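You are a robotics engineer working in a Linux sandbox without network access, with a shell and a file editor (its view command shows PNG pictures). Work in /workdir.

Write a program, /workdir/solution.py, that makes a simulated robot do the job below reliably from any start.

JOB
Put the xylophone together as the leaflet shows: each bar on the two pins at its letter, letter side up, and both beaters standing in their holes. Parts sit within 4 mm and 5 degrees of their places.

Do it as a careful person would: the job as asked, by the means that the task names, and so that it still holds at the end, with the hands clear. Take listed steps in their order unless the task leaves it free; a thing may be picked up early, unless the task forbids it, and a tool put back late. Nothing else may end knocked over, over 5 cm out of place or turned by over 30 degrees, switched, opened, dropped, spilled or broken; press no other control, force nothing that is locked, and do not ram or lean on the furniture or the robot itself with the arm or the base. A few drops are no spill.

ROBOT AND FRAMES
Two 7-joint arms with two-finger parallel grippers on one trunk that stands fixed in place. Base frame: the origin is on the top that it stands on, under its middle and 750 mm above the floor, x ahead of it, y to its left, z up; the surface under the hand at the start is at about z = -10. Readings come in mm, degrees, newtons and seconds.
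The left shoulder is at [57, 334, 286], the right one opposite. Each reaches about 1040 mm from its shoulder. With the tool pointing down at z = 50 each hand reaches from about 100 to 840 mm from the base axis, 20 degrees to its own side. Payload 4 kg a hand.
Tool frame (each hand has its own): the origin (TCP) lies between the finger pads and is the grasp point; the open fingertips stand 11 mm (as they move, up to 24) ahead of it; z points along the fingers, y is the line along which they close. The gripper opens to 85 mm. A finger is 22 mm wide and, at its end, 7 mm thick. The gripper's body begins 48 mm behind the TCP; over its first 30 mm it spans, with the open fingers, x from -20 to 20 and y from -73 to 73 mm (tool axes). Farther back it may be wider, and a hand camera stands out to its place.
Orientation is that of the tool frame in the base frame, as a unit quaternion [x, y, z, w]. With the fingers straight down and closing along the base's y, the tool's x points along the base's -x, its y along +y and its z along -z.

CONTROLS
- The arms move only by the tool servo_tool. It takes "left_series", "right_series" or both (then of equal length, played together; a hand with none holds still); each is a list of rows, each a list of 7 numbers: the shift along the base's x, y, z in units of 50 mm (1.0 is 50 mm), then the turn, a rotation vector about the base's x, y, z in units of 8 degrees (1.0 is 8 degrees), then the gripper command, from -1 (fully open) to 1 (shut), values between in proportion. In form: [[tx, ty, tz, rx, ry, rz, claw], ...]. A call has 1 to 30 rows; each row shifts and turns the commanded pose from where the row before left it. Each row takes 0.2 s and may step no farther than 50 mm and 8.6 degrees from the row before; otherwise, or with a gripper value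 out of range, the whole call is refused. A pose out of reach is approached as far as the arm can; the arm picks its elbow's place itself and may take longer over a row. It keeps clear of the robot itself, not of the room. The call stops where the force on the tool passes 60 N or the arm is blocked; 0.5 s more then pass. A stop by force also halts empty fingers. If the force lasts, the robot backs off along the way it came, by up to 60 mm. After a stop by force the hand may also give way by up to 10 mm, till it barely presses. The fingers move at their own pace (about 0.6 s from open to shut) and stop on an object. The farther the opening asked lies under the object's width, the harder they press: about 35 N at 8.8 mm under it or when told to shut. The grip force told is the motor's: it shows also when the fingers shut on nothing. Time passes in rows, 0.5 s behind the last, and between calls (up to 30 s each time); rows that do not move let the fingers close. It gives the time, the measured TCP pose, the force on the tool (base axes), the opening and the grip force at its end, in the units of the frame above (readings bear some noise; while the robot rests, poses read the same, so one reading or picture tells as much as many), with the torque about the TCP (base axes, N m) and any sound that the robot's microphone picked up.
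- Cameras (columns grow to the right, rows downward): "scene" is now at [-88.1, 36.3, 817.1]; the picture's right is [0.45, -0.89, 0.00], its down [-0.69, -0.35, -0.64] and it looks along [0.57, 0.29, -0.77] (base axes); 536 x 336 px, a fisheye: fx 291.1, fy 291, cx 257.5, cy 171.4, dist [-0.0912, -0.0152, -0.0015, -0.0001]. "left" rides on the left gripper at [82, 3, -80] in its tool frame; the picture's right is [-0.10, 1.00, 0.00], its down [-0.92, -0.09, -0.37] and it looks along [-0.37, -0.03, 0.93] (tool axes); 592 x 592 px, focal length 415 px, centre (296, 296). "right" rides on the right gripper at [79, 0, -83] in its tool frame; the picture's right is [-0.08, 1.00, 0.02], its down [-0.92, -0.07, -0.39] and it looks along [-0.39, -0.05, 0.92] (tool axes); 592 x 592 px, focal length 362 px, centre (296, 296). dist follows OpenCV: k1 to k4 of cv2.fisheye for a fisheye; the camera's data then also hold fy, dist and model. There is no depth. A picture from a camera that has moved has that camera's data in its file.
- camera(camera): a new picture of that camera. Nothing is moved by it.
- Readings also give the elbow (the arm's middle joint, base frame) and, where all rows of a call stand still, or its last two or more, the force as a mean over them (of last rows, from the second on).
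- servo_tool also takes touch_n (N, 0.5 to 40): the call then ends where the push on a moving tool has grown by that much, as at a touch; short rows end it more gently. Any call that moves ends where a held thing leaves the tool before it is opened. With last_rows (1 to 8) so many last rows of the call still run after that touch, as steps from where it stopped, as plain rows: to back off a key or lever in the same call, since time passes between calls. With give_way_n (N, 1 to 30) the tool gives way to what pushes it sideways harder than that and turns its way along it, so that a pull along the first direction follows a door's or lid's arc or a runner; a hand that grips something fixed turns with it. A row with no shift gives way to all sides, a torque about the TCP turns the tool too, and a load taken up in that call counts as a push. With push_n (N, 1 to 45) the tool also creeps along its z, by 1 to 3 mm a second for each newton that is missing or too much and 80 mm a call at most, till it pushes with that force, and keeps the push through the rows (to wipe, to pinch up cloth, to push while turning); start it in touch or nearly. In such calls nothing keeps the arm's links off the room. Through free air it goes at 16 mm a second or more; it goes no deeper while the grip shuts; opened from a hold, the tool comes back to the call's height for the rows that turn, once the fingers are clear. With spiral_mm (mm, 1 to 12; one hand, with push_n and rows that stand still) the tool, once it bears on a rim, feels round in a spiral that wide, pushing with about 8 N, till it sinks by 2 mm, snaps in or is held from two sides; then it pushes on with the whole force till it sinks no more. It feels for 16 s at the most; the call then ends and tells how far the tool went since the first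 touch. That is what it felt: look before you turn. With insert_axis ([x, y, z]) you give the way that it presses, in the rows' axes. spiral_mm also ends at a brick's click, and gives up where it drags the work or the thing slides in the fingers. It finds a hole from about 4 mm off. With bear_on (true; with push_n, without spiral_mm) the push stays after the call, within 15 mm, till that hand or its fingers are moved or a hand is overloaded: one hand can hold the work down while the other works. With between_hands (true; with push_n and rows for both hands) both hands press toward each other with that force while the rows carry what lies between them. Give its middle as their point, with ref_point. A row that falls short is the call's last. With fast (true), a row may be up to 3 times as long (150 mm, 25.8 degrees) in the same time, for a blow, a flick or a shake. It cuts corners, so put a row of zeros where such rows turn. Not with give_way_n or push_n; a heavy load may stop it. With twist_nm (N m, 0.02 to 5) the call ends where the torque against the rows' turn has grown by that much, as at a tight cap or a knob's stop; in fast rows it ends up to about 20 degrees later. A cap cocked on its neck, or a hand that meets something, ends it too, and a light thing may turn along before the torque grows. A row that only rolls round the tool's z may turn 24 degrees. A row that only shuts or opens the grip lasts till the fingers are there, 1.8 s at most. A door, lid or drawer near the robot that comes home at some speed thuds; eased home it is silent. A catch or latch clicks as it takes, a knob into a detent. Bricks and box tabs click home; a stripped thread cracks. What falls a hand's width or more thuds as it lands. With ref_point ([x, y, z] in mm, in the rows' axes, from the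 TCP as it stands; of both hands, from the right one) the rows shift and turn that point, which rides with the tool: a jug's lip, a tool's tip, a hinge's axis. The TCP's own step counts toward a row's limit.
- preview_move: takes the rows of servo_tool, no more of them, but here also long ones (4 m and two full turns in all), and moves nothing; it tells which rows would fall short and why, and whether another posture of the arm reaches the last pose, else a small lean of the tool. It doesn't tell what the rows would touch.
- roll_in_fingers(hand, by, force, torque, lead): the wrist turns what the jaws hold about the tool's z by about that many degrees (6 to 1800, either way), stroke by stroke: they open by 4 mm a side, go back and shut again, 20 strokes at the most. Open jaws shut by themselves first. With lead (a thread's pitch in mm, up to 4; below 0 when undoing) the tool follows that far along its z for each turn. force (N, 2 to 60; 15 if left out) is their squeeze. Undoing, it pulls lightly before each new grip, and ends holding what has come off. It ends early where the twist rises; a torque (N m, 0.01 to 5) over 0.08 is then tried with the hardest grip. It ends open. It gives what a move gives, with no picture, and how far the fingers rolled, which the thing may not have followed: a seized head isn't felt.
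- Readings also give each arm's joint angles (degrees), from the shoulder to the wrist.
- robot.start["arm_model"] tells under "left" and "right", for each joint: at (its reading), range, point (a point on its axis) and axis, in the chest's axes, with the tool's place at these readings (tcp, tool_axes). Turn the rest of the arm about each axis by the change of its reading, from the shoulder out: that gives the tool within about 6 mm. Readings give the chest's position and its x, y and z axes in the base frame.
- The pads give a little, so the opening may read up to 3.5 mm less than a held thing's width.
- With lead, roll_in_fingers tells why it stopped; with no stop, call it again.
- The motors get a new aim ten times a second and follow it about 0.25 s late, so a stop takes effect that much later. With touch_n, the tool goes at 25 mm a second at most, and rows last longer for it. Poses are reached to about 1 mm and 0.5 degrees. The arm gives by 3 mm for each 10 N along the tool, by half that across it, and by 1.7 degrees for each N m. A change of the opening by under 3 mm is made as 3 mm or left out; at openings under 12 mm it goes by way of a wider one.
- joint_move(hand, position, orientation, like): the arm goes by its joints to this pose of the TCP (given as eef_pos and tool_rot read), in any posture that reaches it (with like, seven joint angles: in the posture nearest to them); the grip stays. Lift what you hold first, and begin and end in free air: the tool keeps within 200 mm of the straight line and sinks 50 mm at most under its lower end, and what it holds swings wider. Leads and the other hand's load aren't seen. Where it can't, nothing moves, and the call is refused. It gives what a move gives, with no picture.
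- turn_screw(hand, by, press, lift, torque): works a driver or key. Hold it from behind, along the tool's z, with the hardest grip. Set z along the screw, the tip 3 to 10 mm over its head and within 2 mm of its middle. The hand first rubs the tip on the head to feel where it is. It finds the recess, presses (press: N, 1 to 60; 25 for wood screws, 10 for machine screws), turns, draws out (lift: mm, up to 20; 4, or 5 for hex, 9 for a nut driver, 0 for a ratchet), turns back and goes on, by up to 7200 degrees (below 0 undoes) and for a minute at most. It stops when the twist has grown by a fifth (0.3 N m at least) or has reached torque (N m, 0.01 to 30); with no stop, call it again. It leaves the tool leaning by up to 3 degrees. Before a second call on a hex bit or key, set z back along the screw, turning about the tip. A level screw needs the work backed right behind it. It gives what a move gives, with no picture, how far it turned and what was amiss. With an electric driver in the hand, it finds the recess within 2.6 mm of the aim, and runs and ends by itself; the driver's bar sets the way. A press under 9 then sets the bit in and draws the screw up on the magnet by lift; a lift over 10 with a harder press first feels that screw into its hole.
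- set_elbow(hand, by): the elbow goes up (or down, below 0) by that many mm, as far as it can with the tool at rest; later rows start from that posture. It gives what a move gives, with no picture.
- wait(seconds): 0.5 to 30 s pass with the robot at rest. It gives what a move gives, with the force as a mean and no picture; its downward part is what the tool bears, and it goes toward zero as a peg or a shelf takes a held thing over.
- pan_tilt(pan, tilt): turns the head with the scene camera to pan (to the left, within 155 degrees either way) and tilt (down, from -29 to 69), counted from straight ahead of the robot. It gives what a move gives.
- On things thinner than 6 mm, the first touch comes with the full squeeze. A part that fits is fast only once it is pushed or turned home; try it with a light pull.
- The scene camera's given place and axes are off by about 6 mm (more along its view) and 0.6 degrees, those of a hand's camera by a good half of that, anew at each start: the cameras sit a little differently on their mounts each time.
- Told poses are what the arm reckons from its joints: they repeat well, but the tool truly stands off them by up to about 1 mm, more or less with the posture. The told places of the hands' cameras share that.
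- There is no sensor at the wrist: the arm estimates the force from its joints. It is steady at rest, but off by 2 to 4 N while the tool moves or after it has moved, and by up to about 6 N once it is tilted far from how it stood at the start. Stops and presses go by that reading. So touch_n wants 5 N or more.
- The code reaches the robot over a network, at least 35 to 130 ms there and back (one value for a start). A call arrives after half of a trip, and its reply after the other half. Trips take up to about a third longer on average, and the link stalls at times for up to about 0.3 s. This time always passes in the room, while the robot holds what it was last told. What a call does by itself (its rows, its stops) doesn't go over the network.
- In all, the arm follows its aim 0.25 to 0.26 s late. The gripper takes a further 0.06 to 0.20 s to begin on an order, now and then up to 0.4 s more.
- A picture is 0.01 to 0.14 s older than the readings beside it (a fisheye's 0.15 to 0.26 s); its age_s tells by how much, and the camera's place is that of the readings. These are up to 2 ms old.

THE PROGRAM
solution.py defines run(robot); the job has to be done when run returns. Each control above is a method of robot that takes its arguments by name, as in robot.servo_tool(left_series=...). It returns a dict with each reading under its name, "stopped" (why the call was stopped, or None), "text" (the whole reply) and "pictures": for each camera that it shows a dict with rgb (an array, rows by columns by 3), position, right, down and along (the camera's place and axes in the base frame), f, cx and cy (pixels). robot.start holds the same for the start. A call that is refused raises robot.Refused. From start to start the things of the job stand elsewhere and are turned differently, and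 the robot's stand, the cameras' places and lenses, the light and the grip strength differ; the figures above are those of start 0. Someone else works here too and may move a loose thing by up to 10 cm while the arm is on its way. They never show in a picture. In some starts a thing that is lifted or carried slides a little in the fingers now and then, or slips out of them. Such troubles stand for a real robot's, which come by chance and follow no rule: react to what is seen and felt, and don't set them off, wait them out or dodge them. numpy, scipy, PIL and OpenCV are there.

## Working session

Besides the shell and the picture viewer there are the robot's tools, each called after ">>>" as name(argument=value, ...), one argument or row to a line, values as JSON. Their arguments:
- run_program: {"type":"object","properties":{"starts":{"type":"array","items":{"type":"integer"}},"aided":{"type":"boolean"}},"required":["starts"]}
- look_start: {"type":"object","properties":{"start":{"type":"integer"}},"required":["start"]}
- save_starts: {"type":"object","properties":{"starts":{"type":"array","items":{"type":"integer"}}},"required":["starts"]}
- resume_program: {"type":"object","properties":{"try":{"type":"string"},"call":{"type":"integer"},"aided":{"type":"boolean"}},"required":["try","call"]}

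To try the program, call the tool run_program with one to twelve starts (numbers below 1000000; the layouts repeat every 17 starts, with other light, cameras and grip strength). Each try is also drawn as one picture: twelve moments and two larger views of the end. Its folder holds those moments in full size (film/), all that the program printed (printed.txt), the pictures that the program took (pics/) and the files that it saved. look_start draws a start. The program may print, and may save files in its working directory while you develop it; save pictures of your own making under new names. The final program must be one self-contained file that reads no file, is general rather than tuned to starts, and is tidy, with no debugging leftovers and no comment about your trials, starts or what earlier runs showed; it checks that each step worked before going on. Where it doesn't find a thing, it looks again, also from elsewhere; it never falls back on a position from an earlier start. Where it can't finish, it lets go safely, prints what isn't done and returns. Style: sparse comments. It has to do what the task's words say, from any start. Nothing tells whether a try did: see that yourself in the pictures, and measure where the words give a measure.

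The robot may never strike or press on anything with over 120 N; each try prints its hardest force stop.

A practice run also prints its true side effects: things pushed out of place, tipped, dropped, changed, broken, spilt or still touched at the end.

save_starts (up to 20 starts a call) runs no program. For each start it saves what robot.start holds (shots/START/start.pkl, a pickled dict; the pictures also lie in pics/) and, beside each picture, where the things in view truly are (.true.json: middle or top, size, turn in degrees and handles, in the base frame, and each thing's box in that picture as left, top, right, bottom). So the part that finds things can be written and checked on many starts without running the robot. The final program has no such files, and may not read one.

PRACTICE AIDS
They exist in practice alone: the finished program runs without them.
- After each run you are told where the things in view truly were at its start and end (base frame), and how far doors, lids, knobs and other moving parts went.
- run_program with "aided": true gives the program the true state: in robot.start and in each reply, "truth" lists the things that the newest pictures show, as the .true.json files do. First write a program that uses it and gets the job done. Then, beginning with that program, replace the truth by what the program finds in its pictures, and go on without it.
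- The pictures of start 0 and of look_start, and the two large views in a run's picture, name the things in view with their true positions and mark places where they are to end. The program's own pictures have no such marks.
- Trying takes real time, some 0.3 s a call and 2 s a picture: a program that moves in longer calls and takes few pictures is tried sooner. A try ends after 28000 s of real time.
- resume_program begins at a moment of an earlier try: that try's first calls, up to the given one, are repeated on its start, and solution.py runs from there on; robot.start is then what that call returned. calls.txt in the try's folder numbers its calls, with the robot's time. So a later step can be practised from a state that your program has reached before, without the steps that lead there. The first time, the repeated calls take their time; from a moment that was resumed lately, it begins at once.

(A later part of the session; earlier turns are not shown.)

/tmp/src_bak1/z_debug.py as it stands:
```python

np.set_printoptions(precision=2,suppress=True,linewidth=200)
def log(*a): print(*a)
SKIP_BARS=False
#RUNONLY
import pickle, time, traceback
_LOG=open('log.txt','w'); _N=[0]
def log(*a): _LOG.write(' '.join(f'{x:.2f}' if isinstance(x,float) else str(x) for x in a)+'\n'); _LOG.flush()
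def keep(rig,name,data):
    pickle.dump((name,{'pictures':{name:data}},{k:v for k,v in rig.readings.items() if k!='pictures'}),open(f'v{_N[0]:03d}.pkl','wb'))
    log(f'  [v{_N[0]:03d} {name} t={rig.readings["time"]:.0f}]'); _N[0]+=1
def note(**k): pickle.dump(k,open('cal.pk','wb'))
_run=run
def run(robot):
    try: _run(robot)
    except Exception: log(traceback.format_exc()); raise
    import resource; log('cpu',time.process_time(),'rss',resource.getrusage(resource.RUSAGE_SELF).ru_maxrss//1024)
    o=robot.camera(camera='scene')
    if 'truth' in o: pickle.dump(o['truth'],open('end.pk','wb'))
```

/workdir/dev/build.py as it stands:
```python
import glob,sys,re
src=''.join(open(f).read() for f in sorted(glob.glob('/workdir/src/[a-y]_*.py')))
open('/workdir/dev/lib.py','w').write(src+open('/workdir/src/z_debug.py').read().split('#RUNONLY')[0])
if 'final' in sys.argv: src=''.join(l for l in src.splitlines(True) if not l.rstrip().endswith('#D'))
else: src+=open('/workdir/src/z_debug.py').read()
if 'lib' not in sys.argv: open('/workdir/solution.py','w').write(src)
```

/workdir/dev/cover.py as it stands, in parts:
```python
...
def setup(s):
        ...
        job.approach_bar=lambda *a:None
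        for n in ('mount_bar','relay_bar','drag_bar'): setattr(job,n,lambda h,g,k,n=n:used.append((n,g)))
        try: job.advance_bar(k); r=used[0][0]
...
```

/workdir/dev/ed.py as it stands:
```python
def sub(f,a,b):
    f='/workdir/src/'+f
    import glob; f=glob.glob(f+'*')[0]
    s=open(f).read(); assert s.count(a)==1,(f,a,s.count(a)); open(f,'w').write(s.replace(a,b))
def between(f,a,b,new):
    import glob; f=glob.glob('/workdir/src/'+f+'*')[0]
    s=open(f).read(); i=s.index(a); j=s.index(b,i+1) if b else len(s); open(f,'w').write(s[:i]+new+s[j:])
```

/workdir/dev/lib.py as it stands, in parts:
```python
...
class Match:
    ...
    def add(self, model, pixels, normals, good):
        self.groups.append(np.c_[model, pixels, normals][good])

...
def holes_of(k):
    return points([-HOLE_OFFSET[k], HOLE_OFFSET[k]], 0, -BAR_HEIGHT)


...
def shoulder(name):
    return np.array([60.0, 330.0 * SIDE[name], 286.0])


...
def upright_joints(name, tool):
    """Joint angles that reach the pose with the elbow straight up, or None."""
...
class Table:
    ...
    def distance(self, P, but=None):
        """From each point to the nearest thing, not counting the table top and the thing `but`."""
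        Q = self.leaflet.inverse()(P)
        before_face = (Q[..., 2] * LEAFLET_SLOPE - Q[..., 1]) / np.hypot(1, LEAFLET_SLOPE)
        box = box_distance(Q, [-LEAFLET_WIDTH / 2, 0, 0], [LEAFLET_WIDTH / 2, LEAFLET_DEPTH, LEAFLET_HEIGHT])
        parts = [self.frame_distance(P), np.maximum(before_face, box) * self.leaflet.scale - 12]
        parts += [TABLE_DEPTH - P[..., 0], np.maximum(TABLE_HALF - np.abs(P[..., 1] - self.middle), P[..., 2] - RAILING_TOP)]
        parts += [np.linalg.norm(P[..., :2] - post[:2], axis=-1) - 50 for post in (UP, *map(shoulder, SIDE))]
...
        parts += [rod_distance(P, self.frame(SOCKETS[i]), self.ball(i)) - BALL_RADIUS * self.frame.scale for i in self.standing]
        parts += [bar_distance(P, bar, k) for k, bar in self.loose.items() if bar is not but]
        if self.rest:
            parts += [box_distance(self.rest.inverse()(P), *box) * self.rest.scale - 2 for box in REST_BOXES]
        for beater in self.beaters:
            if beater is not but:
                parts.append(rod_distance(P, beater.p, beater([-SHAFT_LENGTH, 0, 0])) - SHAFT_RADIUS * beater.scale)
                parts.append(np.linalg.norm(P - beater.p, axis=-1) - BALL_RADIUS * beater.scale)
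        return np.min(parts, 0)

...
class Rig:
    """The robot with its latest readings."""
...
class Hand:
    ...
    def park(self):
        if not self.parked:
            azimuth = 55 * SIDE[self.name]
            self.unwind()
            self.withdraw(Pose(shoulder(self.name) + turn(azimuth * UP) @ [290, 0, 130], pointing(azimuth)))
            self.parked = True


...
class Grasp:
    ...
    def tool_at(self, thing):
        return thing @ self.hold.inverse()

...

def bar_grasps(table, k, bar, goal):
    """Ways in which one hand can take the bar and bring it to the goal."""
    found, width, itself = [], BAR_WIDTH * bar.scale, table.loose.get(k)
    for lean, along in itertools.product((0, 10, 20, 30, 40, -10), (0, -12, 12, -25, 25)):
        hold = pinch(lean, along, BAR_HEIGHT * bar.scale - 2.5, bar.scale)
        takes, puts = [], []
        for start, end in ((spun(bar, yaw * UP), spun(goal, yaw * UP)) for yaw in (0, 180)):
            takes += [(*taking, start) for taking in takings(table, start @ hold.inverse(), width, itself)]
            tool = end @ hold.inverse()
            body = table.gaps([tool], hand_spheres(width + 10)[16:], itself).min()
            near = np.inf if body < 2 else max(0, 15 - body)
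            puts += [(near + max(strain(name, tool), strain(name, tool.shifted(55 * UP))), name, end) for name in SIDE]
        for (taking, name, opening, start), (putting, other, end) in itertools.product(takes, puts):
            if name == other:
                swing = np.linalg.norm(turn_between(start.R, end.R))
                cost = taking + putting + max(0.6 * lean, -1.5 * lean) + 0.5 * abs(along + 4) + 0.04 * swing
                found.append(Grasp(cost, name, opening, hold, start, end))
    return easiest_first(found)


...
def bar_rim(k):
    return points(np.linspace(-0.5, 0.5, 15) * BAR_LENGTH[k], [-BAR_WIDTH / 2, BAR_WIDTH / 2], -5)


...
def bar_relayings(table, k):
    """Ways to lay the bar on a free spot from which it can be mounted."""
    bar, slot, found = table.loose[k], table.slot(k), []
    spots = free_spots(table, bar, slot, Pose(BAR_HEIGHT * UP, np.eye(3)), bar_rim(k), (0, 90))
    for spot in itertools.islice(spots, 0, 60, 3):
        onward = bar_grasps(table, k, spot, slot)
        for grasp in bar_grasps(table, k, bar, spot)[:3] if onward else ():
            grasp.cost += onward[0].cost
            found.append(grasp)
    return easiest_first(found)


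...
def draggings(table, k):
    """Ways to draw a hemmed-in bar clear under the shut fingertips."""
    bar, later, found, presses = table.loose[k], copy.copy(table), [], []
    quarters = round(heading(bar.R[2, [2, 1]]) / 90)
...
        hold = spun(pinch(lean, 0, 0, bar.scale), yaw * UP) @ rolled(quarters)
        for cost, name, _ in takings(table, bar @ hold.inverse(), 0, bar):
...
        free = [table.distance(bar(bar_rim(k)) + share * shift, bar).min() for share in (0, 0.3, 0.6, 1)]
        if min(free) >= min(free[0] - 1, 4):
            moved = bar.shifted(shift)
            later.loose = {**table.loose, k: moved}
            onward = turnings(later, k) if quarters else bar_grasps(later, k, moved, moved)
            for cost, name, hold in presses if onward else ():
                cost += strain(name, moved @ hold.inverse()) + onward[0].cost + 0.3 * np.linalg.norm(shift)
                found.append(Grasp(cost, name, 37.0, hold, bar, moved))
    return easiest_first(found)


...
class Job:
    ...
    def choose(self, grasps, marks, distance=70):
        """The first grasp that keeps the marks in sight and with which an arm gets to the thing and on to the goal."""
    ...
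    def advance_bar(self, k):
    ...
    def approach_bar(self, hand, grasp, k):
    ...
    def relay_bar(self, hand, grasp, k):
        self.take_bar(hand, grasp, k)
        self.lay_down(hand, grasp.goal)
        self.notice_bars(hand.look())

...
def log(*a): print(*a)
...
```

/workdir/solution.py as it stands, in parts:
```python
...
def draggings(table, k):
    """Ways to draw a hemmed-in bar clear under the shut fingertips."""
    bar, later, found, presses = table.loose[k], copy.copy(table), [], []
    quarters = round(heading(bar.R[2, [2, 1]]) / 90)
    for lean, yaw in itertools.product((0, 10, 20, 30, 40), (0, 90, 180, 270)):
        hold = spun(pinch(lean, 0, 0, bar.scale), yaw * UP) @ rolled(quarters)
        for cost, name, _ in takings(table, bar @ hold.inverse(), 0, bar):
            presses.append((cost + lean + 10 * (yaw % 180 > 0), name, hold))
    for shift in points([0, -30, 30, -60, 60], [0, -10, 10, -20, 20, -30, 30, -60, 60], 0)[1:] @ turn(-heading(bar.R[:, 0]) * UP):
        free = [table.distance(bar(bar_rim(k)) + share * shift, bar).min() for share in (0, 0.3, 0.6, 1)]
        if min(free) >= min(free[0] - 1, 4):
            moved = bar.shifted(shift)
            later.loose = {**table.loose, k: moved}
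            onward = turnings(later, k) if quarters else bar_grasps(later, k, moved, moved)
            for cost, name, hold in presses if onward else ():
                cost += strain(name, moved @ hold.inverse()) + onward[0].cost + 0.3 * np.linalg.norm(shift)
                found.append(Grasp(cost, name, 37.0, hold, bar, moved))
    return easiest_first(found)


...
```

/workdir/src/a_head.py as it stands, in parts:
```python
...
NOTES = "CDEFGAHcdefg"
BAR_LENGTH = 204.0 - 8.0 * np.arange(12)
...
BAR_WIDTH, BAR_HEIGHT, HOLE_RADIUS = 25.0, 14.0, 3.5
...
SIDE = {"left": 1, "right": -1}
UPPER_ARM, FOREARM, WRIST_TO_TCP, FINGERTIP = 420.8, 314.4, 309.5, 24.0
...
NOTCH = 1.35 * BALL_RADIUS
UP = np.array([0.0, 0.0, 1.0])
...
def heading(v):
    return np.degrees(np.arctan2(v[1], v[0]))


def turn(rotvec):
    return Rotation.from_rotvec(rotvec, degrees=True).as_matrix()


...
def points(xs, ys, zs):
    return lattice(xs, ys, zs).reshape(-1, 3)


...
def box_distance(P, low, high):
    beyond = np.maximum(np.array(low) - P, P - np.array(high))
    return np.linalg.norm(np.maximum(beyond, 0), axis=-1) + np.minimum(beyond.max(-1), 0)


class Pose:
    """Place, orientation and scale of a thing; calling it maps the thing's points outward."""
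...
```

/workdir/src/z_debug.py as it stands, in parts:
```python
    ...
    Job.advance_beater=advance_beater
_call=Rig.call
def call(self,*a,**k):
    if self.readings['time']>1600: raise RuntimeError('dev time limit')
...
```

```bash
cd /workdir && python3 - <<'E'
import sys; sys.path.insert(0,'dev')
from ed import *
sub('h_',"for lean, yaw in itertools.product((0, 10, 20, 30, 40), (0, 90, 180, 270)):","for lean, yaw in itertools.product(range(-40, 41, 10), (0, 90, 180, 270)):")
sub('h_',"presses.append((cost + lean + 10 * (yaw % 180 > 0), name, hold))","presses.append((cost + max(lean, -2 * lean) + 10 * (yaw % 180 > 0), name, hold))")
sub('h_',"""    for shift in points([0, -30, 30, -60, 60], [0, -10, 10, -20, 20, -30, 30, -60, 60], 0)[1:] @ turn(-heading(bar.R[:, 0]) * UP):
""","""    shifts = points([0, -30, 30, -60, 60, -100, 100], [0, -10, 10, -20, 20, -30, 30, -60, 60, -100, 100], 0)[1:]
    for shift in shifts @ turn(-heading(bar.R[:, 0]) * UP):
""")
sub('f_',"""        parts += [np.linalg.norm(P[..., :2] - post[:2], axis=-1) - 50 for post in (UP, *map(shoulder, SIDE))]
""","""        parts += [np.linalg.norm(P[..., :2] - post[:2], axis=-1) - 50 for post in (UP, *map(shoulder, SIDE))]
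        parts += [box_distance(P - shoulder(name) * [1, 1, 0], *ARM_FOOT) for name in SIDE]
""")
sub('a_',"NOTCH = 1.35","ARM_FOOT = [-55, -55, -30], [55, 55, 0]\nNOTCH = 1.35")
E
python3 dev/build.py lib; cat > dev/q4.py <<'E'
import sys; sys.path.insert(0,'dev')
from cover import *
for s,n,x,y,yaw in ((81,'G',84.8,-409,-9),(0,'C',64,416,172),(2,'D',272,342,178),(12,'E',297,185,-4),(0,'C',67,416,-172),(24,'d',80,-463,147),(8,'H',657,242,-32),(10,'D',112,-406,13),(10,'D',122,-419,9)):
    job,t=setup(s); k=NOTES.index(n); t.seated=set(range(k)); t.loose={j:b for j,b in t.loose.items() if j>k}
    b=t.loose[k]=Pose([x,y,t.frame(BAR_HEIGHT*UP)[2]],turn(yaw*UP),t.frame.scale)
    used=[]; job.approach_bar=lambda *a:None
    for m in ('mount_bar','relay_bar','drag_bar'): setattr(job,m,lambda h,g,k,m=m:used.append((m,g)))
    t0=time.time()
    try:
        job.advance_bar(k); m,g=used[0]; tool=g.tool_at(g.start)
        print(s,n,m,g.name,round(g.cost),'shift',g.goal.p-g.start.p,'z',tool.R[:,2],'x',tool.R[:,0],upright_joints(g.name,tool),round(time.time()-t0))
    except NoWay: print(s,n,'NONE',len(draggings(t,k)))
E
python3 dev/q4.py
```

```text
81 G drag_bar right 157 shift [ 57.7  -19.26   0.  ] z [-0.63  0.1  -0.77] x [ 0.76 -0.12 -0.64] [-25.69  45.8    0.   142.14  20.11  32.46  -4.24] 14
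0 C drag_bar left 167 shift [-51.07  67.77   0.  ] z [-0.09 -0.64 -0.77] x [ 0.11  0.76 -0.64] [-83.55  45.59   0.   135.19   1.57  39.22  -0.03] 6
2 D NONE 0
12 E drag_bar right 84 shift [-99.76   6.98   0.  ] z [-0. -0. -1.] x [ 1.   -0.07  0.  ] [ 65.29  51.94   0.    79.53  -0.    48.54 -69.29] 4
0 C drag_bar left 169 shift [59.42  8.35  0.  ] z [ 0.09 -0.64 -0.77] x [-0.11  0.76 -0.64] [-94.33  45.6    0.   135.37  -3.75  39.03   0.1 ] 6
24 d NONE 0
8 H NONE 0
10 D drag_bar right 156 shift [58.46 13.5   0.  ] z [-0.63 -0.14 -0.77] x [ 0.75  0.17 -0.64] [ -6.36  45.9    0.   142.05  23.3   32.59  -4.88] 12
10 D drag_bar right 145 shift [ 32.76 -15.06   0.  ] z [-0.63 -0.1  -0.77] x [ 0.76  0.12 -0.64] [-11.73  45.51   0.   138.96  22.87  35.85  -2.7 ] 13
```

```bash
cd /workdir && sed -n 1,175p src/d_bars.py | cut -c1-170
```

```text
# ---------------------------------------------------------------- bars
# A bar's own axes: origin in the middle of its lettered face, x along it, z out of that face.

def holes_of(k):
    return points([-HOLE_OFFSET[k], HOLE_OFFSET[k]], 0, -BAR_HEIGHT)


def bar_corners(k, margin, count=2):
    half = np.array([BAR_LENGTH[k], BAR_WIDTH, BAR_HEIGHT]) / 2 + margin
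    return points(np.linspace(-1, 1, count), [-1, 1], [-1, 1]) * half - BAR_HEIGHT / 2 * UP


def rolled(quarters):
    """A bar's pose from the middle of its uppermost face when it has rolled by so many quarter turns."""
    height = BAR_WIDTH if quarters % 2 else BAR_HEIGHT
    return Pose(-height / 2 * UP, turn([90 * quarters, 0, 0])) @ Pose(BAR_HEIGHT / 2 * UP, np.eye(3))


def table_warmth(view, frame):
    P = frame(points(np.r_[-480:-240:12, 240:480:12], np.arange(-150, 150, 12), 0))
    q = view.project(P)
    q = q[view.shows(q)]
    light = sample(view.light, q)
    return np.median(sample(view.warmth, q[light >= np.median(light)]))


def find_holes(view, z, scale):
    """Points on the level z where a small dark disc lies in bar-coloured wood."""
    step = 0.5 if view.camera.p[2] - z < 260 else 0.9
    plane = view.ground(z, step, 450)
    q = view.project(plane)
    red = sample(view.rgb[..., 0], q, cv2.INTER_CUBIC) + 8
    soft = cv2.GaussianBlur(red, (0, 0), 1.2 / step)
    radius = int(round(7 * scale / step))
    ring = cv2.circle(np.zeros((2 * radius + 1,) * 2, np.uint8), (radius, radius), radius, 1)
    depth = 1 - soft / cv2.erode(soft, ring)
    wooden = cv2.erode((view.wooden(q) & view.shows(q, 1)).astype(np.uint8), ring, borderValue=0)
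    holes = []
    for i, j in np.argwhere((depth > 0.2) & (wooden > 0) & (depth == cv2.dilate(depth, np.ones_like(ring)))):
        box = np.s_[i - radius:i + radius + 1, j - radius:j + radius + 1]
        around = np.median(red[box][ring > 0])
        near = np.linalg.norm(plane[box] - plane[i, j], axis=2) < 6.5 * scale
        weight = np.clip((around - red[box]) / (around - soft[i, j]) - 0.3, 0, 0.3) * near
        holes.append(np.average(plane[box].reshape(-1, 3), 0, weight.ravel()))
    return holes


def bar_likeness(view, bar, k):
    """Share of the face that has the bars' colour, and share of the surroundings that has not."""
    half = BAR_LENGTH[k] / 2
    face = points(np.linspace(3 - half, half - 3, 30), [-10, 0, 10], 0)
    plain = (face[:, 1] != 0) | ((np.abs(face[:, 0]) > 13) & (np.abs(np.abs(face[:, 0]) - HOLE_OFFSET[k]) > 6))
    q = view.project(bar(face[plain]))
    seen = view.shows(q)
    if seen.mean() < 0.7:
        return 0.0, 0.0
    around = np.vstack([points(np.linspace(-half, half, 10), [-16, 16], 0), points([-half - 4, half + 4], [-8, -4, 0, 4, 8], 0)])
    outside = view.wooden(view.project(bar(around))) & view.wooden(view.project(bar(around - BAR_HEIGHT * UP)))
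    return view.wooden(q[seen]).mean(), 1 - outside.mean()


def shows_letter(view, bar):
    patch = view.read(view.light, bar(points(np.linspace(-14, 14, 40), np.linspace(-9, 9, 26), 0)))
    return np.percentile(patch, 97) > 1.25 * np.median(patch) + 5


def shows_face(view, bar, k):
    return bar_likeness(view, bar, k)[0] > 0.8 and shows_letter(view, bar)


def find_bars(view, z, scale):
    """The bars that lie level with their upper face at z, by note; the spacing of the holes tells it."""
    holes, pairs = find_holes(view, z, scale), []
    for (i, a), (j, b) in itertools.combinations(enumerate(holes), 2):
        misfit = np.abs(np.linalg.norm(b - a) / scale - 2 * HOLE_OFFSET)
        k = int(misfit.argmin())
        if misfit[k] < 1.7:
            bar = Pose((a + b) / 2, turn(heading(b - a) * UP), scale)
            face, around = bar_likeness(view, bar, k)
            if face > 0.85 and around > 0.5:
                pairs.append((face + around, {i, j}, k, bar))
                bar.dbg = (np.linalg.norm(b - a) / scale - 2 * HOLE_OFFSET[k], face, around)  #D
    bars, used = {}, set()
    for _, ends, k, bar in sorted(pairs, key=lambda pair: -pair[0]):
        if not ends & used and k not in bars:
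            bars[k] = bar
            used |= ends
    return bars


def bar_outline(k, eye):
    """Edges of a bar against its surroundings as seen from `eye` in its own axes, and its holes' rims."""
    half = np.array([BAR_LENGTH[k], BAR_WIDTH, BAR_HEIGHT]) / 2
    middle, axes, edges = -half[2] * UP, np.eye(3), []
    for (i, j), a, b in itertools.product(((1, 2), (0, 2)), (1, -1), (1, -1)):
        facing = [sign * (eye - middle)[axis] > half[axis] for axis, sign in ((i, a), (j, b))]
        if facing[0] != facing[1]:
            corner, run = middle + a * half * axes[i] + b * half * axes[j], (half - 2.5) * axes[1 - i]
            edges.append(segment(corner - run, corner + run, a * axes[i] + b * axes[j], 60 if i else 10))
    rim, z = circle(32), 0 if eye[2] > 0 else -BAR_HEIGHT
    rims = [np.stack([rim * HOLE_RADIUS + [x, 0, z], np.cross(UP, rim), rim]) for x in (HOLE_OFFSET[k], -HOLE_OFFSET[k])]
    return np.concatenate(edges, 1), np.concatenate(rims, 1)


class BarMatch(Match):
    """Edges and hole rims of a bar found in a view near where they are expected."""

    def __init__(self, view, bar, k, reach):
        super().__init__(view)
        border, rims = bar_outline(k, bar.inverse()(view.camera.p))
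        found, n, strength = view.edges(-view.wood_excess(), bar, border, reach)
        inner, outer = sample(view.warmth, np.stack([found - 3 * n, found + 3 * n]))
        self.add(border[0], found, n, (strength > 1.5) & (inner > np.maximum(view.source.wood, outer + 0.1)))
        light = view.wood_light()
        found, n, strength = view.edges(light, bar, rims, reach)
        inner, outer = sample(light, np.stack([found - 2.5 * n, found + 2.5 * n]))
        self.add(rims[0], found, n, (strength > 2) & (inner < 0.75 * outer))


def fit_bar(views, bar, k, sigma, reaches, x=(0,) * 6):
    """The bar as the views show it near this pose, and how many points on its edges and on its rims bear that out."""
    x = np.array(x, float)
    for reach in reaches:
        matches = [BarMatch(view, bar.nudged(x), k, reach) for view in views]
        x = robust_step(lambda y: np.concatenate([match.residuals(bar.nudged(y)) for match in matches]), x, sigma, reach / 3)
    support = np.sum([match.support(bar.nudged(x)) for match in matches], 0)
    log("   bar fit", x, support)  #D
    return bar.nudged(x), *support


def backing(fit):
    _, border, rims = fit
    return border + 2 * rims


def fit_held_bar(view, expected, k):
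    """The bar between the jaws, where it may have slid or swung; None if it isn't seen."""
    hole = np.array([HOLE_OFFSET[k], 0, 0])
    along = np.linspace(-35, 55, 14)
    model = np.vstack([hole + 2 * circle(8), hole + 5.5 * circle(8), 2 * circle(8) - hole, 6 * circle(8) - hole,
                       points(along, [-11, 11], 0), points(along, [-14.5, 14.5], 0)])
    slips = points(np.arange(-30, 30.1, 1.5), np.arange(-10, 6.1, 2), np.arange(-30, 30.1, 2))
    P = model @ turn(slips[:, 2:] * [0, 1, 0]).transpose(0, 2, 1) + (slips[:, [0, 0, 1]] * [1, 0, 1])[:, None]
    q = view.project(expected(P))
    light = sample(view.wood_light(), q[:, :32]).reshape(-1, 2, 2, 8) + 8
    holes = ramp(1 - light[:, :, 0] / light[:, :, 1], 0.35) * view.shows(q[:, :32], 0).reshape(-1, 2, 2, 8).all(2)
    wooden = ramp(sample(view.warmth, q[:, 32:]) - view.source.wood - 0.1, 0.15).reshape(-1, 2, 28).mean(2)
    score = holes.mean(2) @ [1, 0.5] + (wooden[:, 0] - wooden[:, 1]) / 2 - np.abs(slips) @ [0.002, 0.004, 0.003]
    bar, border, rims = max((fit_bar([view], expected, k, [20, 2, 10, 0.3, 20, 2], (10, 8, 6, 4, 3, 3), [x, 0, z, 0, swing, 0])
                             for x, z, swing in (slips[score.argmax()], 0 * UP)), key=backing)
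    return bar if border >= 30 and rims >= 14 else None


def fit_seated_bar(view, slot, k):
    bar, border, rims = fit_bar([view], slot, k, [1.5, 1.5, 1, 0.1, 0.5, 1.5], (7, 5, 3, 2))
    return bar if border + rims >= 40 and apart(bar, slot, holes_of(k)) < 4.5 else None


def is_seated(view, slot, k):
    bar = fit_seated_bar(view, slot, k)
    log("   seated", bar and (bar_likeness(view, bar, k)[0], shows_letter(view, bar)))  #D
    return bar and shows_face(view, bar, k)


def spare_wood(view, known):
    """A map of the bars' colour; it counts half within the `known` boxes and where it runs out of the picture, as walls do."""
    spare = np.ones(view.warmth.shape, np.uint8)
    for corners in known:
        cv2.fillConvexPoly(spare, cv2.convexHull(view.project(corners).round().astype(np.int32)), 0)
    wooden = cv2.morphologyEx((view.warmth > view.source.wood).astype(np.uint8), cv2.MORPH_CLOSE, np.ones((7, 7)))
    labels = cv2.connectedComponents(wooden * spare)[1]
    spare[np.isin(labels, np.r_[labels[[0, -1]].ravel(), labels[:, [0, -1]].ravel()])] = 0
    return cv2.GaussianBlur(wooden * (1 + spare) / np.float32(2), (0, 0), 1.2)
```

```bash
cd /workdir && python3 - <<'E'
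import sys; sys.path.insert(0,'dev')
from ed import *
sub('h_',"def bar_grasps(table, k, bar, goal):","def bar_grasps(table, k, bar, goal, places=(0, -12, 12, -25, 25)):")
sub('h_',"itertools.product((0, 10, 20, 30, 40, -10), (0, -12, 12, -25, 25)):","itertools.product((0, 10, 20, 30, 40, -10), places):")
sub('h_','''    """Ways to lay the bar on a free spot from which it can be mounted."""
    bar, slot, found = table.loose[k], table.slot(k), []
''','''    """Ways to take the bar anywhere along it and lay it on a free spot from which it can be mounted."""
    bar, slot, found = table.loose[k], table.slot(k), []
    places = np.linspace(-0.4, 0.4, 9) * BAR_LENGTH[k] * bar.scale
''')
sub('h_',"for spot in itertools.islice(spots, 0, 60, 3):","for spot in itertools.islice(spots, 0, 60, 5):")
sub('h_',"bar_grasps(table, k, bar, spot)[:3]","bar_grasps(table, k, bar, spot, places)[:6]")
E
python3 dev/build.py lib; sed -i "s/'shift',g.goal.p-g.start.p/'hold',g.hold.p,'shift',g.goal.p-g.start.p/" dev/q4.py; python3 dev/q4.py
```

```text
81 G relay_bar right 84 hold [64.49 -0.   53.21] shift [360.2 209.    0. ] z [-0.49  0.08 -0.87] x [-0.86  0.14  0.5 ] [ -24.14   41.4     0.    137.57   14.69   31.   -179.48] 6
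0 C relay_bar left 122 hold [62.56 -0.   70.67] shift [381. 229.   0.] z [ 0.64 -0.09 -0.77] x [ 0.76 -0.11  0.64] [-156.07   47.75    0.    132.1   -15.88   40.15  179.94] 2
2 D NONE 0
12 E relay_bar right 40 hold [-71.3   -0.    13.23] shift [-27. 119.   0.] z [-0. -0. -1.] x [ 1.   -0.07  0.  ] [ 58.86  56.03   0.    72.22  -0.    51.75 -62.86] 3
0 C relay_bar left 128 hold [62.56 -0.   70.67] shift [378. 169.   0.] z [-0.64 -0.09 -0.77] x [-0.76 -0.11  0.64] [ -23.14   47.78    0.    130.26   14.56   41.89 -179.23] 2
24 d NONE 0
8 H relay_bar left 113 hold [54.03 -0.   48.37] shift [-212. -513.    0.] z [ 0.42 -0.26 -0.87] x [ 0.73 -0.46  0.5 ] [ -4.46  44.08   0.   114.65  78.49 -17.65 -45.32] 6
10 D relay_bar right 81 hold [42.62 -0.   54.76] shift [263. 158.   0.] z [-0.63 -0.14 -0.77] x [-0.75 -0.17  0.64] [  -2.93   47.38    0.    132.13   15.77   40.48 -179.79] 5
10 D relay_bar right 72 hold [28.25 -0.   42.7 ] shift [253. 171.   0.] z [-0.63 -0.1  -0.77] x [-0.76 -0.12  0.64] [  -9.29   47.38    0.    132.36   18.19   40.24 -179.88] 5
```

```bash
cd /workdir && python3 dev/build.py && grep -n "^DROPS\|^BDROPS\|^FSHIFT" solution.py
```

```text
2027:DROPS=0
2040:BDROPS=0
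2052:FSHIFT=0
```

>>> run_program(
  starts=[81],
  aided=true,
)

```text
start 81: the program ran to its end; ended at 743 s after 511 calls; force stops 0; side effects: none; picture: runs/038_start81/film.png
truly, at the start (base frame, mm): xylophone frame middle [276.0, -140.0, 28.0], turned 84.0 degrees; low c note bar middle [512.0, 344.0, -2.0], turned -111.0 degrees; low d note bar middle [192.0, -566.0, -2.0], turned 87.0 degrees; low e note bar middle [228.0, -393.0, -2.0], turned 86.0 degrees; low f note bar middle [132.0, -443.0, -2.0], turned 84.0 degrees; low g note bar middle [122.0, -495.0, -2.0], turned -97.0 degrees; low a note bar middle [367.0, 297.0, -2.0], turned -80.0 degrees; low h note bar middle [273.0, 137.0, -2.0], turned -100.0 degrees; high c note bar middle [332.0, 183.0, -2.0], turned 83.0 degrees; high d note bar middle [159.0, -656.0, -2.0], turned 82.0 degrees; high e note bar middle [586.0, 112.0, -2.0], turned -147.0 degrees; high f note bar middle [461.0, 185.0, -2.0], turned 16.0 degrees; high g note bar middle [293.0, 234.0, -2.0], turned 85.0 degrees; beater middle [426.0, -504.0, 0.0], turned -155.0 degrees; beater middle [476.0, -501.0, 11.0], turned 9.0 degrees; leaflet middle [602.0, -187.0, 122.0], turned -94.0 degrees
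truly, at the end (base frame, mm): xylophone frame middle [276.0, -140.0, 28.0], turned 84.0 degrees; low c note bar middle [247.0, -337.0, 43.0], turned -96.0 degrees; low d note bar middle [250.0, -302.0, 43.0], turned 84.0 degrees; low e note bar middle [254.0, -265.0, 43.0], turned 84.0 degrees; low f note bar middle [258.0, -231.0, 43.0], turned 84.0 degrees; low g note bar middle [262.0, -194.0, 43.0], turned -96.0 degrees; low a note bar middle [266.0, -157.0, 43.0], turned -96.0 degrees; low h note bar middle [269.0, -121.0, 43.0], turned -96.0 degrees; high c note bar middle [273.0, -85.0, 43.0], turned 84.0 degrees; high d note bar middle [276.0, -49.0, 43.0], turned 84.0 degrees; high e note bar middle [280.0, -12.0, 43.0], turned -96.0 degrees; high f note bar middle [283.0, 23.0, 43.0], turned 84.0 degrees; high g note bar middle [287.0, 60.0, 43.0], turned 84.0 degrees; beater middle [181.0, 10.0, 107.0], turned -14.0 degrees; beater middle [187.0, 73.0, 107.0], turned 168.0 degrees
```

```bash
cd /workdir && python3 dev/ev.py 038; grep -v "beater fit\|elbow" runs/038_start81/log.txt | awk '/^BAR E/,/^BAR F/; /^BAR G/,/^BAR A/' | cut -c1-170
```

```text
038_start81 t=736]  frame moved 0.3 bars<=1.7 beaters [(0.9, 0), (0.8, 0)] nudges | 0 | 1 | 1 1
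    BAR E v026 draggings
    BAR A v044 TROUBLE it is not between the jaws
    BAR A v052 STRAY (([452.22, 280.46, -2.3 ]), ([-170.16, -0.12, -0.13]))
BAR E
   grasp left cost 85.53 hold [-1.36 -0.   25.7 ] -7.85 open 37.00 goal [ 256.77 -415.8     5.31] [-0.01 -0.17 -0.98]
   draggings
  [v027 left t=183]
   sees E(0.1,moved 0.1)
   dragged [ 28.61 -23.62  -0.06] [-1.9  2.8  8.7]
  [v028 left t=193]
   sees E(0.3)
   grasp right cost 33.22 hold [-0.8  -0.   13.45] 10.00 open 38.68 goal [ 254.41 -265.59   50.14] [-0.17  0.02 -0.98]
   mountings
  [v029 right t=206]
   sees E(0.2,moved 0.2)
  [v030 right t=209]
   bar fit [ 0.01 -0.09  0.59  0.   -0.14  0.07] [135  63]
   bar fit [ 0.01 -0.09  0.59  0.   -0.14  0.07] [135  63]
   gap -0.18 [ 1.3 -0.9 -0.5] [ -1.7  35.1  24.  140.7 -32.3  18.9  51.6]
  [v031 right t=215]
   bar fit [ 0.26 -0.17  1.18  0.   -0.24 -0.1 ] [100  62]
   bar fit [ 0.26 -0.17  1.19  0.   -0.25 -0.1 ] [101  61]
   frame -0.11 0.37 0.01 93
   unlike 0.00
   error [ -0.76  -0.42 -15.55  -0.76   0.18 -15.75]
  [v032 right t=216]
   bar fit [ 0.    0.12 -0.17  0.01  0.01  0.1 ] [109  64]
   bar fit [ 0.    0.13 -0.17  0.01  0.01  0.09] [109  64]
   frame -0.05 0.42 0.00 82
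   unlike 0.40
   error [-0.02  0.28  0.42 -0.02  0.8   0.4 ]
   down False [ 0.27 -0.18 15.11] 14.91 [ 1.1 -0.6  0. ]
  [v033 right t=221]
   bar fit [ 0.12  0.1   0.54  0.    0.31 -0.28] [138  53]
   seated (np.float64(1.0), np.True_)
BAR F
BAR G
   grasp right cost 46.65 hold [ 0.87 -0.   16.49] -30.00 open 38.68 goal [ 261.77 -193.39   50.14] [-0.5   0.05 -0.87]
   mountings
  [v039 right t=277]
   sees G(0.2,moved 0.3)
  [v040 right t=280]
   bar fit [-0.21 -0.65  0.41 -0.01  0.28  0.17] [106  56]
   bar fit [-0.22 -0.65  0.42 -0.01  0.28  0.17] [106  56]
   gap -0.18 [ 0.6 -0.3  1.7] [ -15.1   45.3   33.9  137.5  -11.1   27.3 -130.1]
  [v041 right t=302]
   bar fit [-0.19  0.8   0.28  0.    0.32  0.19] [97 60]
   bar fit [-0.18  0.8   0.28  0.    0.32  0.19] [97 60]
   frame -0.17 -0.23 0.02 85
   unlike 0.72
   error [  0.67  -0.87 -14.62   0.67  -0.85 -13.84]
  [v042 right t=304]
   bar fit [ 0.07 -0.01  0.12  0.01  0.07  0.03] [95 60]
   bar fit [ 0.08 -0.01  0.12  0.01  0.08  0.03] [95 60]
   frame -0.03 -0.08 -0.01 73
   unlike 0.25
   error [ 0.08 -0.47 -0.24  0.08 -0.44 -0.2 ]
   down False [ 0.32 -0.77 14.04] 14.05 [ 1.7 -0.2  1.5]
  [v043 right t=308]
   bar fit [-0.77  0.62  0.18 -0.    0.03  0.01] [140  48]
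   seated (np.float64(1.0), np.True_)
BAR A
```

```bash
cd /workdir && python3 - <<'E'
import sys; sys.path.insert(0,'dev')
from ed import *
sub('z_',"_call=Rig.call\n",'''NEARBASE=1
if NEARBASE:
    _adv4=Job.advance_bar; _nb=set(); _rel=bar_relayings; _rng4=np.random.default_rng()
    def bar_relayings(table,k): return _rel(table,k) if k not in (5,9) else []
    def advance_bar(self,k):
        t=self.table
        if k in (3,5,7,9,10) and k not in _nb and k in t.loose:
            _nb.add(k); bar=t.loose[k]; t0=time.process_time()
            for _ in range(300):
                s=_rng4.choice([-1,1]); spot=Pose([_rng4.uniform(60,130),s*_rng4.uniform(400,440),bar.p[2]],turn(_rng4.uniform(-15,15)*UP),bar.scale)
                if t.distance(spot(bar_rim(k)),bar).min()<4 or bar_grasps(t,k,spot,t.slot(k)): continue
                g=self.choose(bar_grasps(t,k,bar,spot,np.linspace(-.4,.4,9)*BAR_LENGTH[k]*bar.scale),holes_of(k)+BAR_HEIGHT*UP)
                if g:
                    log('!! laying by base',spot.p,heading(spot.R[:,0])); h=self.hands[g.name]; self.approach_bar(h,g,k); self.relay_bar(h,g,k); h.park(); return
                if time.process_time()-t0>40: break
        _adv4(self,k)
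    Job.advance_bar=advance_bar
_call=Rig.call
''')
E
python3 dev/build.py
```

```text
(no output)
```

>>> run_program(
  starts=[80,82,83],
  aided=true,
)

```text
start 80: the program ran to its end; ended at 1002 s after 641 calls; force stops 0; side effects: none; picture: runs/039_start80/film.png
truly, at the start (base frame, mm): xylophone frame middle [303.0, -116.0, 23.0], turned -95.0 degrees; low c note bar middle [439.0, 424.0, -3.0], turned 97.0 degrees; low d note bar middle [244.0, -369.0, -3.0], turned 85.0 degrees; low e note bar middle [257.0, 271.0, -3.0], turned -83.0 degrees; low f note bar middle [260.0, -465.0, -3.0], turned -95.0 degrees; low g note bar middle [229.0, -585.0, -3.0], turned -119.0 degrees; low a note bar middle [432.0, 328.0, -3.0], turned -114.0 degrees; low h note bar middle [420.0, 203.0, -3.0], turned -26.0 degrees; high c note bar middle [253.0, 226.0, -3.0], turned -87.0 degrees; high d note bar middle [513.0, 158.0, -3.0], turned -4.0 degrees; high f note bar middle [288.0, 155.0, -3.0], turned 87.0 degrees; high g note bar middle [263.0, -525.0, -3.0], turned 68.0 degrees; beater middle [386.0, -499.0, 6.0], turned 155.0 degrees; beater middle [429.0, -508.0, 9.0], turned -6.0 degrees; leaflet middle [600.0, -213.0, 132.0], turned -94.0 degrees; beater rest middle [416.0, -502.0, 1.0], turned -106.0 degrees
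truly, at the end (base frame, mm): xylophone frame middle [303.0, -116.0, 23.0], turned -95.0 degrees; low c note bar middle [327.0, 59.0, 37.0], turned 85.0 degrees; low d note bar middle [324.0, 27.0, 37.0], turned 85.0 degrees; low e note bar middle [321.0, -5.0, 37.0], turned -95.0 degrees; low f note bar middle [320.0, -38.0, 37.0], turned -95.0 degrees; low g note bar middle [316.0, -69.0, 37.0], turned -94.0 degrees; low a note bar middle [313.0, -102.0, 37.0], turned -94.0 degrees; low h note bar middle [311.0, -133.0, 37.0], turned -94.0 degrees; high c note bar middle [309.0, -164.0, 37.0], turned -94.0 degrees; high d note bar middle [305.0, -197.0, 37.0], turned 85.0 degrees; high e note bar middle [303.0, -229.0, 37.0], turned -93.0 degrees; high f note bar middle [300.0, -261.0, 37.0], turned 85.0 degrees; high g note bar middle [297.0, -293.0, 37.0], turned 85.0 degrees; beater middle [391.0, -246.0, 94.0], turned 91.0 degrees; beater middle [385.0, -303.0, 94.0], turned 110.0 degrees

start 82: the program ran to its end; ended at 1110 s after 635 calls; force stops 0; side effects: none; picture: runs/039_start82/film.png
truly, at the start (base frame, mm): xylophone frame middle [253.0, -21.0, 28.0], turned 90.0 degrees; low c note bar middle [239.0, -395.0, 0.0], turned -92.0 degrees; low d note bar middle [311.0, 399.0, 0.0], turned -95.0 degrees; low e note bar middle [341.0, 462.0, 0.0], turned 91.0 degrees; low f note bar middle [249.0, -441.0, 0.0], turned 87.0 degrees; low g note bar middle [241.0, -343.0, 0.0], turned 87.0 degrees; low a note bar middle [289.0, 350.0, 0.0], turned 88.0 degrees; low h note bar middle [288.0, 293.0, 0.0], turned 85.0 degrees; high c note bar middle [298.0, 243.0, 0.0], turned -94.0 degrees; high d note bar middle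 [229.0, -289.0, 0.0], turned -100.0 degrees; high e note bar middle [460.0, 286.0, 0.0], turned -9.0 degrees; high f note bar middle [544.0, 256.0, 0.0], turned 11.0 degrees; high g note bar middle [235.0, -522.0, 0.0], turned -58.0 degrees; beater middle [430.0, -386.0, 13.0], turned -9.0 degrees; beater middle [474.0, -398.0, 13.0], turned -9.0 degrees; leaflet middle [555.0, -51.0, 116.0], turned -105.0 degrees
truly, at the end (base frame, mm): xylophone frame middle [253.0, -21.0, 28.0], turned 90.0 degrees; low c note bar middle [243.0, -211.0, 43.0], turned -90.0 degrees; low d note bar middle [242.0, -176.0, 43.0], turned -89.0 degrees; low e note bar middle [243.0, -143.0, 43.0], turned 90.0 degrees; low f note bar middle [243.0, -108.0, 43.0], turned -91.0 degrees; low g note bar middle [243.0, -72.0, 43.0], turned 90.0 degrees; low a note bar middle [70.0, 417.0, 0.0], turned 101.0 degrees; low h note bar middle [244.0, -3.0, 43.0], turned 90.0 degrees; high c note bar middle [244.0, 32.0, 43.0], turned -90.0 degrees; high d note bar middle [243.0, 65.0, 43.0], turned -90.0 degrees; high e note bar middle [244.0, 100.0, 43.0], turned 90.0 degrees; high f note bar middle [244.0, 136.0, 43.0], turned -90.0 degrees; high g note bar middle [244.0, 169.0, 43.0], turned -91.0 degrees; beater middle [147.0, 113.0, 105.0], turned -22.0 degrees; beater middle [148.0, 174.0, 105.0], turned 171.0 degrees
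Not done: bar A (no hand can take it).

start 83: the program ran to its end; ended at 931 s after 643 calls; force stops 0; side effects: none; picture: runs/039_start83/film.png
truly, at the start (base frame, mm): xylophone frame middle [221.0, 41.0, 34.0], turned -85.0 degrees; low c note bar middle [280.0, 505.0, 6.0], turned -69.0 degrees; low d note bar middle [242.0, 416.0, 6.0], turned -101.0 degrees; low e note bar middle [236.0, -217.0, 6.0], turned 92.0 degrees; low f note bar middle [485.0, 392.0, 6.0], turned 174.0 degrees; low g note bar middle [182.0, -505.0, 6.0], turned 103.0 degrees; low a note bar middle [391.0, 319.0, 6.0], turned -171.0 degrees; low h note bar middle [226.0, -277.0, 6.0], turned 91.0 degrees; high c note bar middle [259.0, 313.0, 6.0], turned -91.0 degrees; high d note bar middle [196.0, -429.0, 6.0], turned 97.0 degrees; high e note bar middle [242.0, 366.0, 6.0], turned -95.0 degrees; high g note bar middle [268.0, -357.0, 6.0], turned 72.0 degrees; beater middle [380.0, -314.0, 18.0], turned 2.0 degrees; beater middle [425.0, -317.0, 18.0], turned 2.0 degrees; leaflet middle [607.0, -86.0, 142.0], turned -88.0 degrees; beater rest middle [403.0, -315.0, 10.0], turned -88.0 degrees
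truly, at the end (base frame, mm): xylophone frame middle [221.0, 41.0, 34.0], turned -85.0 degrees; low c note bar middle [215.0, 231.0, 49.0], turned -85.0 degrees; low d note bar middle [218.0, 197.0, 49.0], turned -85.0 degrees; low e note bar middle [221.0, 162.0, 49.0], turned 95.0 degrees; low f note bar middle [224.0, 128.0, 49.0], turned 95.0 degrees; low g note bar middle [226.0, 93.0, 49.0], turned 96.0 degrees; low a note bar middle [229.0, 60.0, 49.0], turned -86.0 degrees; low h note bar middle [231.0, 24.0, 49.0], turned 93.0 degrees; high c note bar middle [235.0, -9.0, 49.0], turned 95.0 degrees; high d note bar middle [237.0, -44.0, 49.0], turned 93.0 degrees; high e note bar middle [241.0, -78.0, 49.0], turned -85.0 degrees; high f note bar middle [243.0, -113.0, 49.0], turned 95.0 degrees; high g note bar middle [245.0, -146.0, 49.0], turned 94.0 degrees; beater middle [341.0, -143.0, 110.0], turned 118.0 degrees; beater middle [335.0, -81.0, 110.0], turned -58.0 degrees
```

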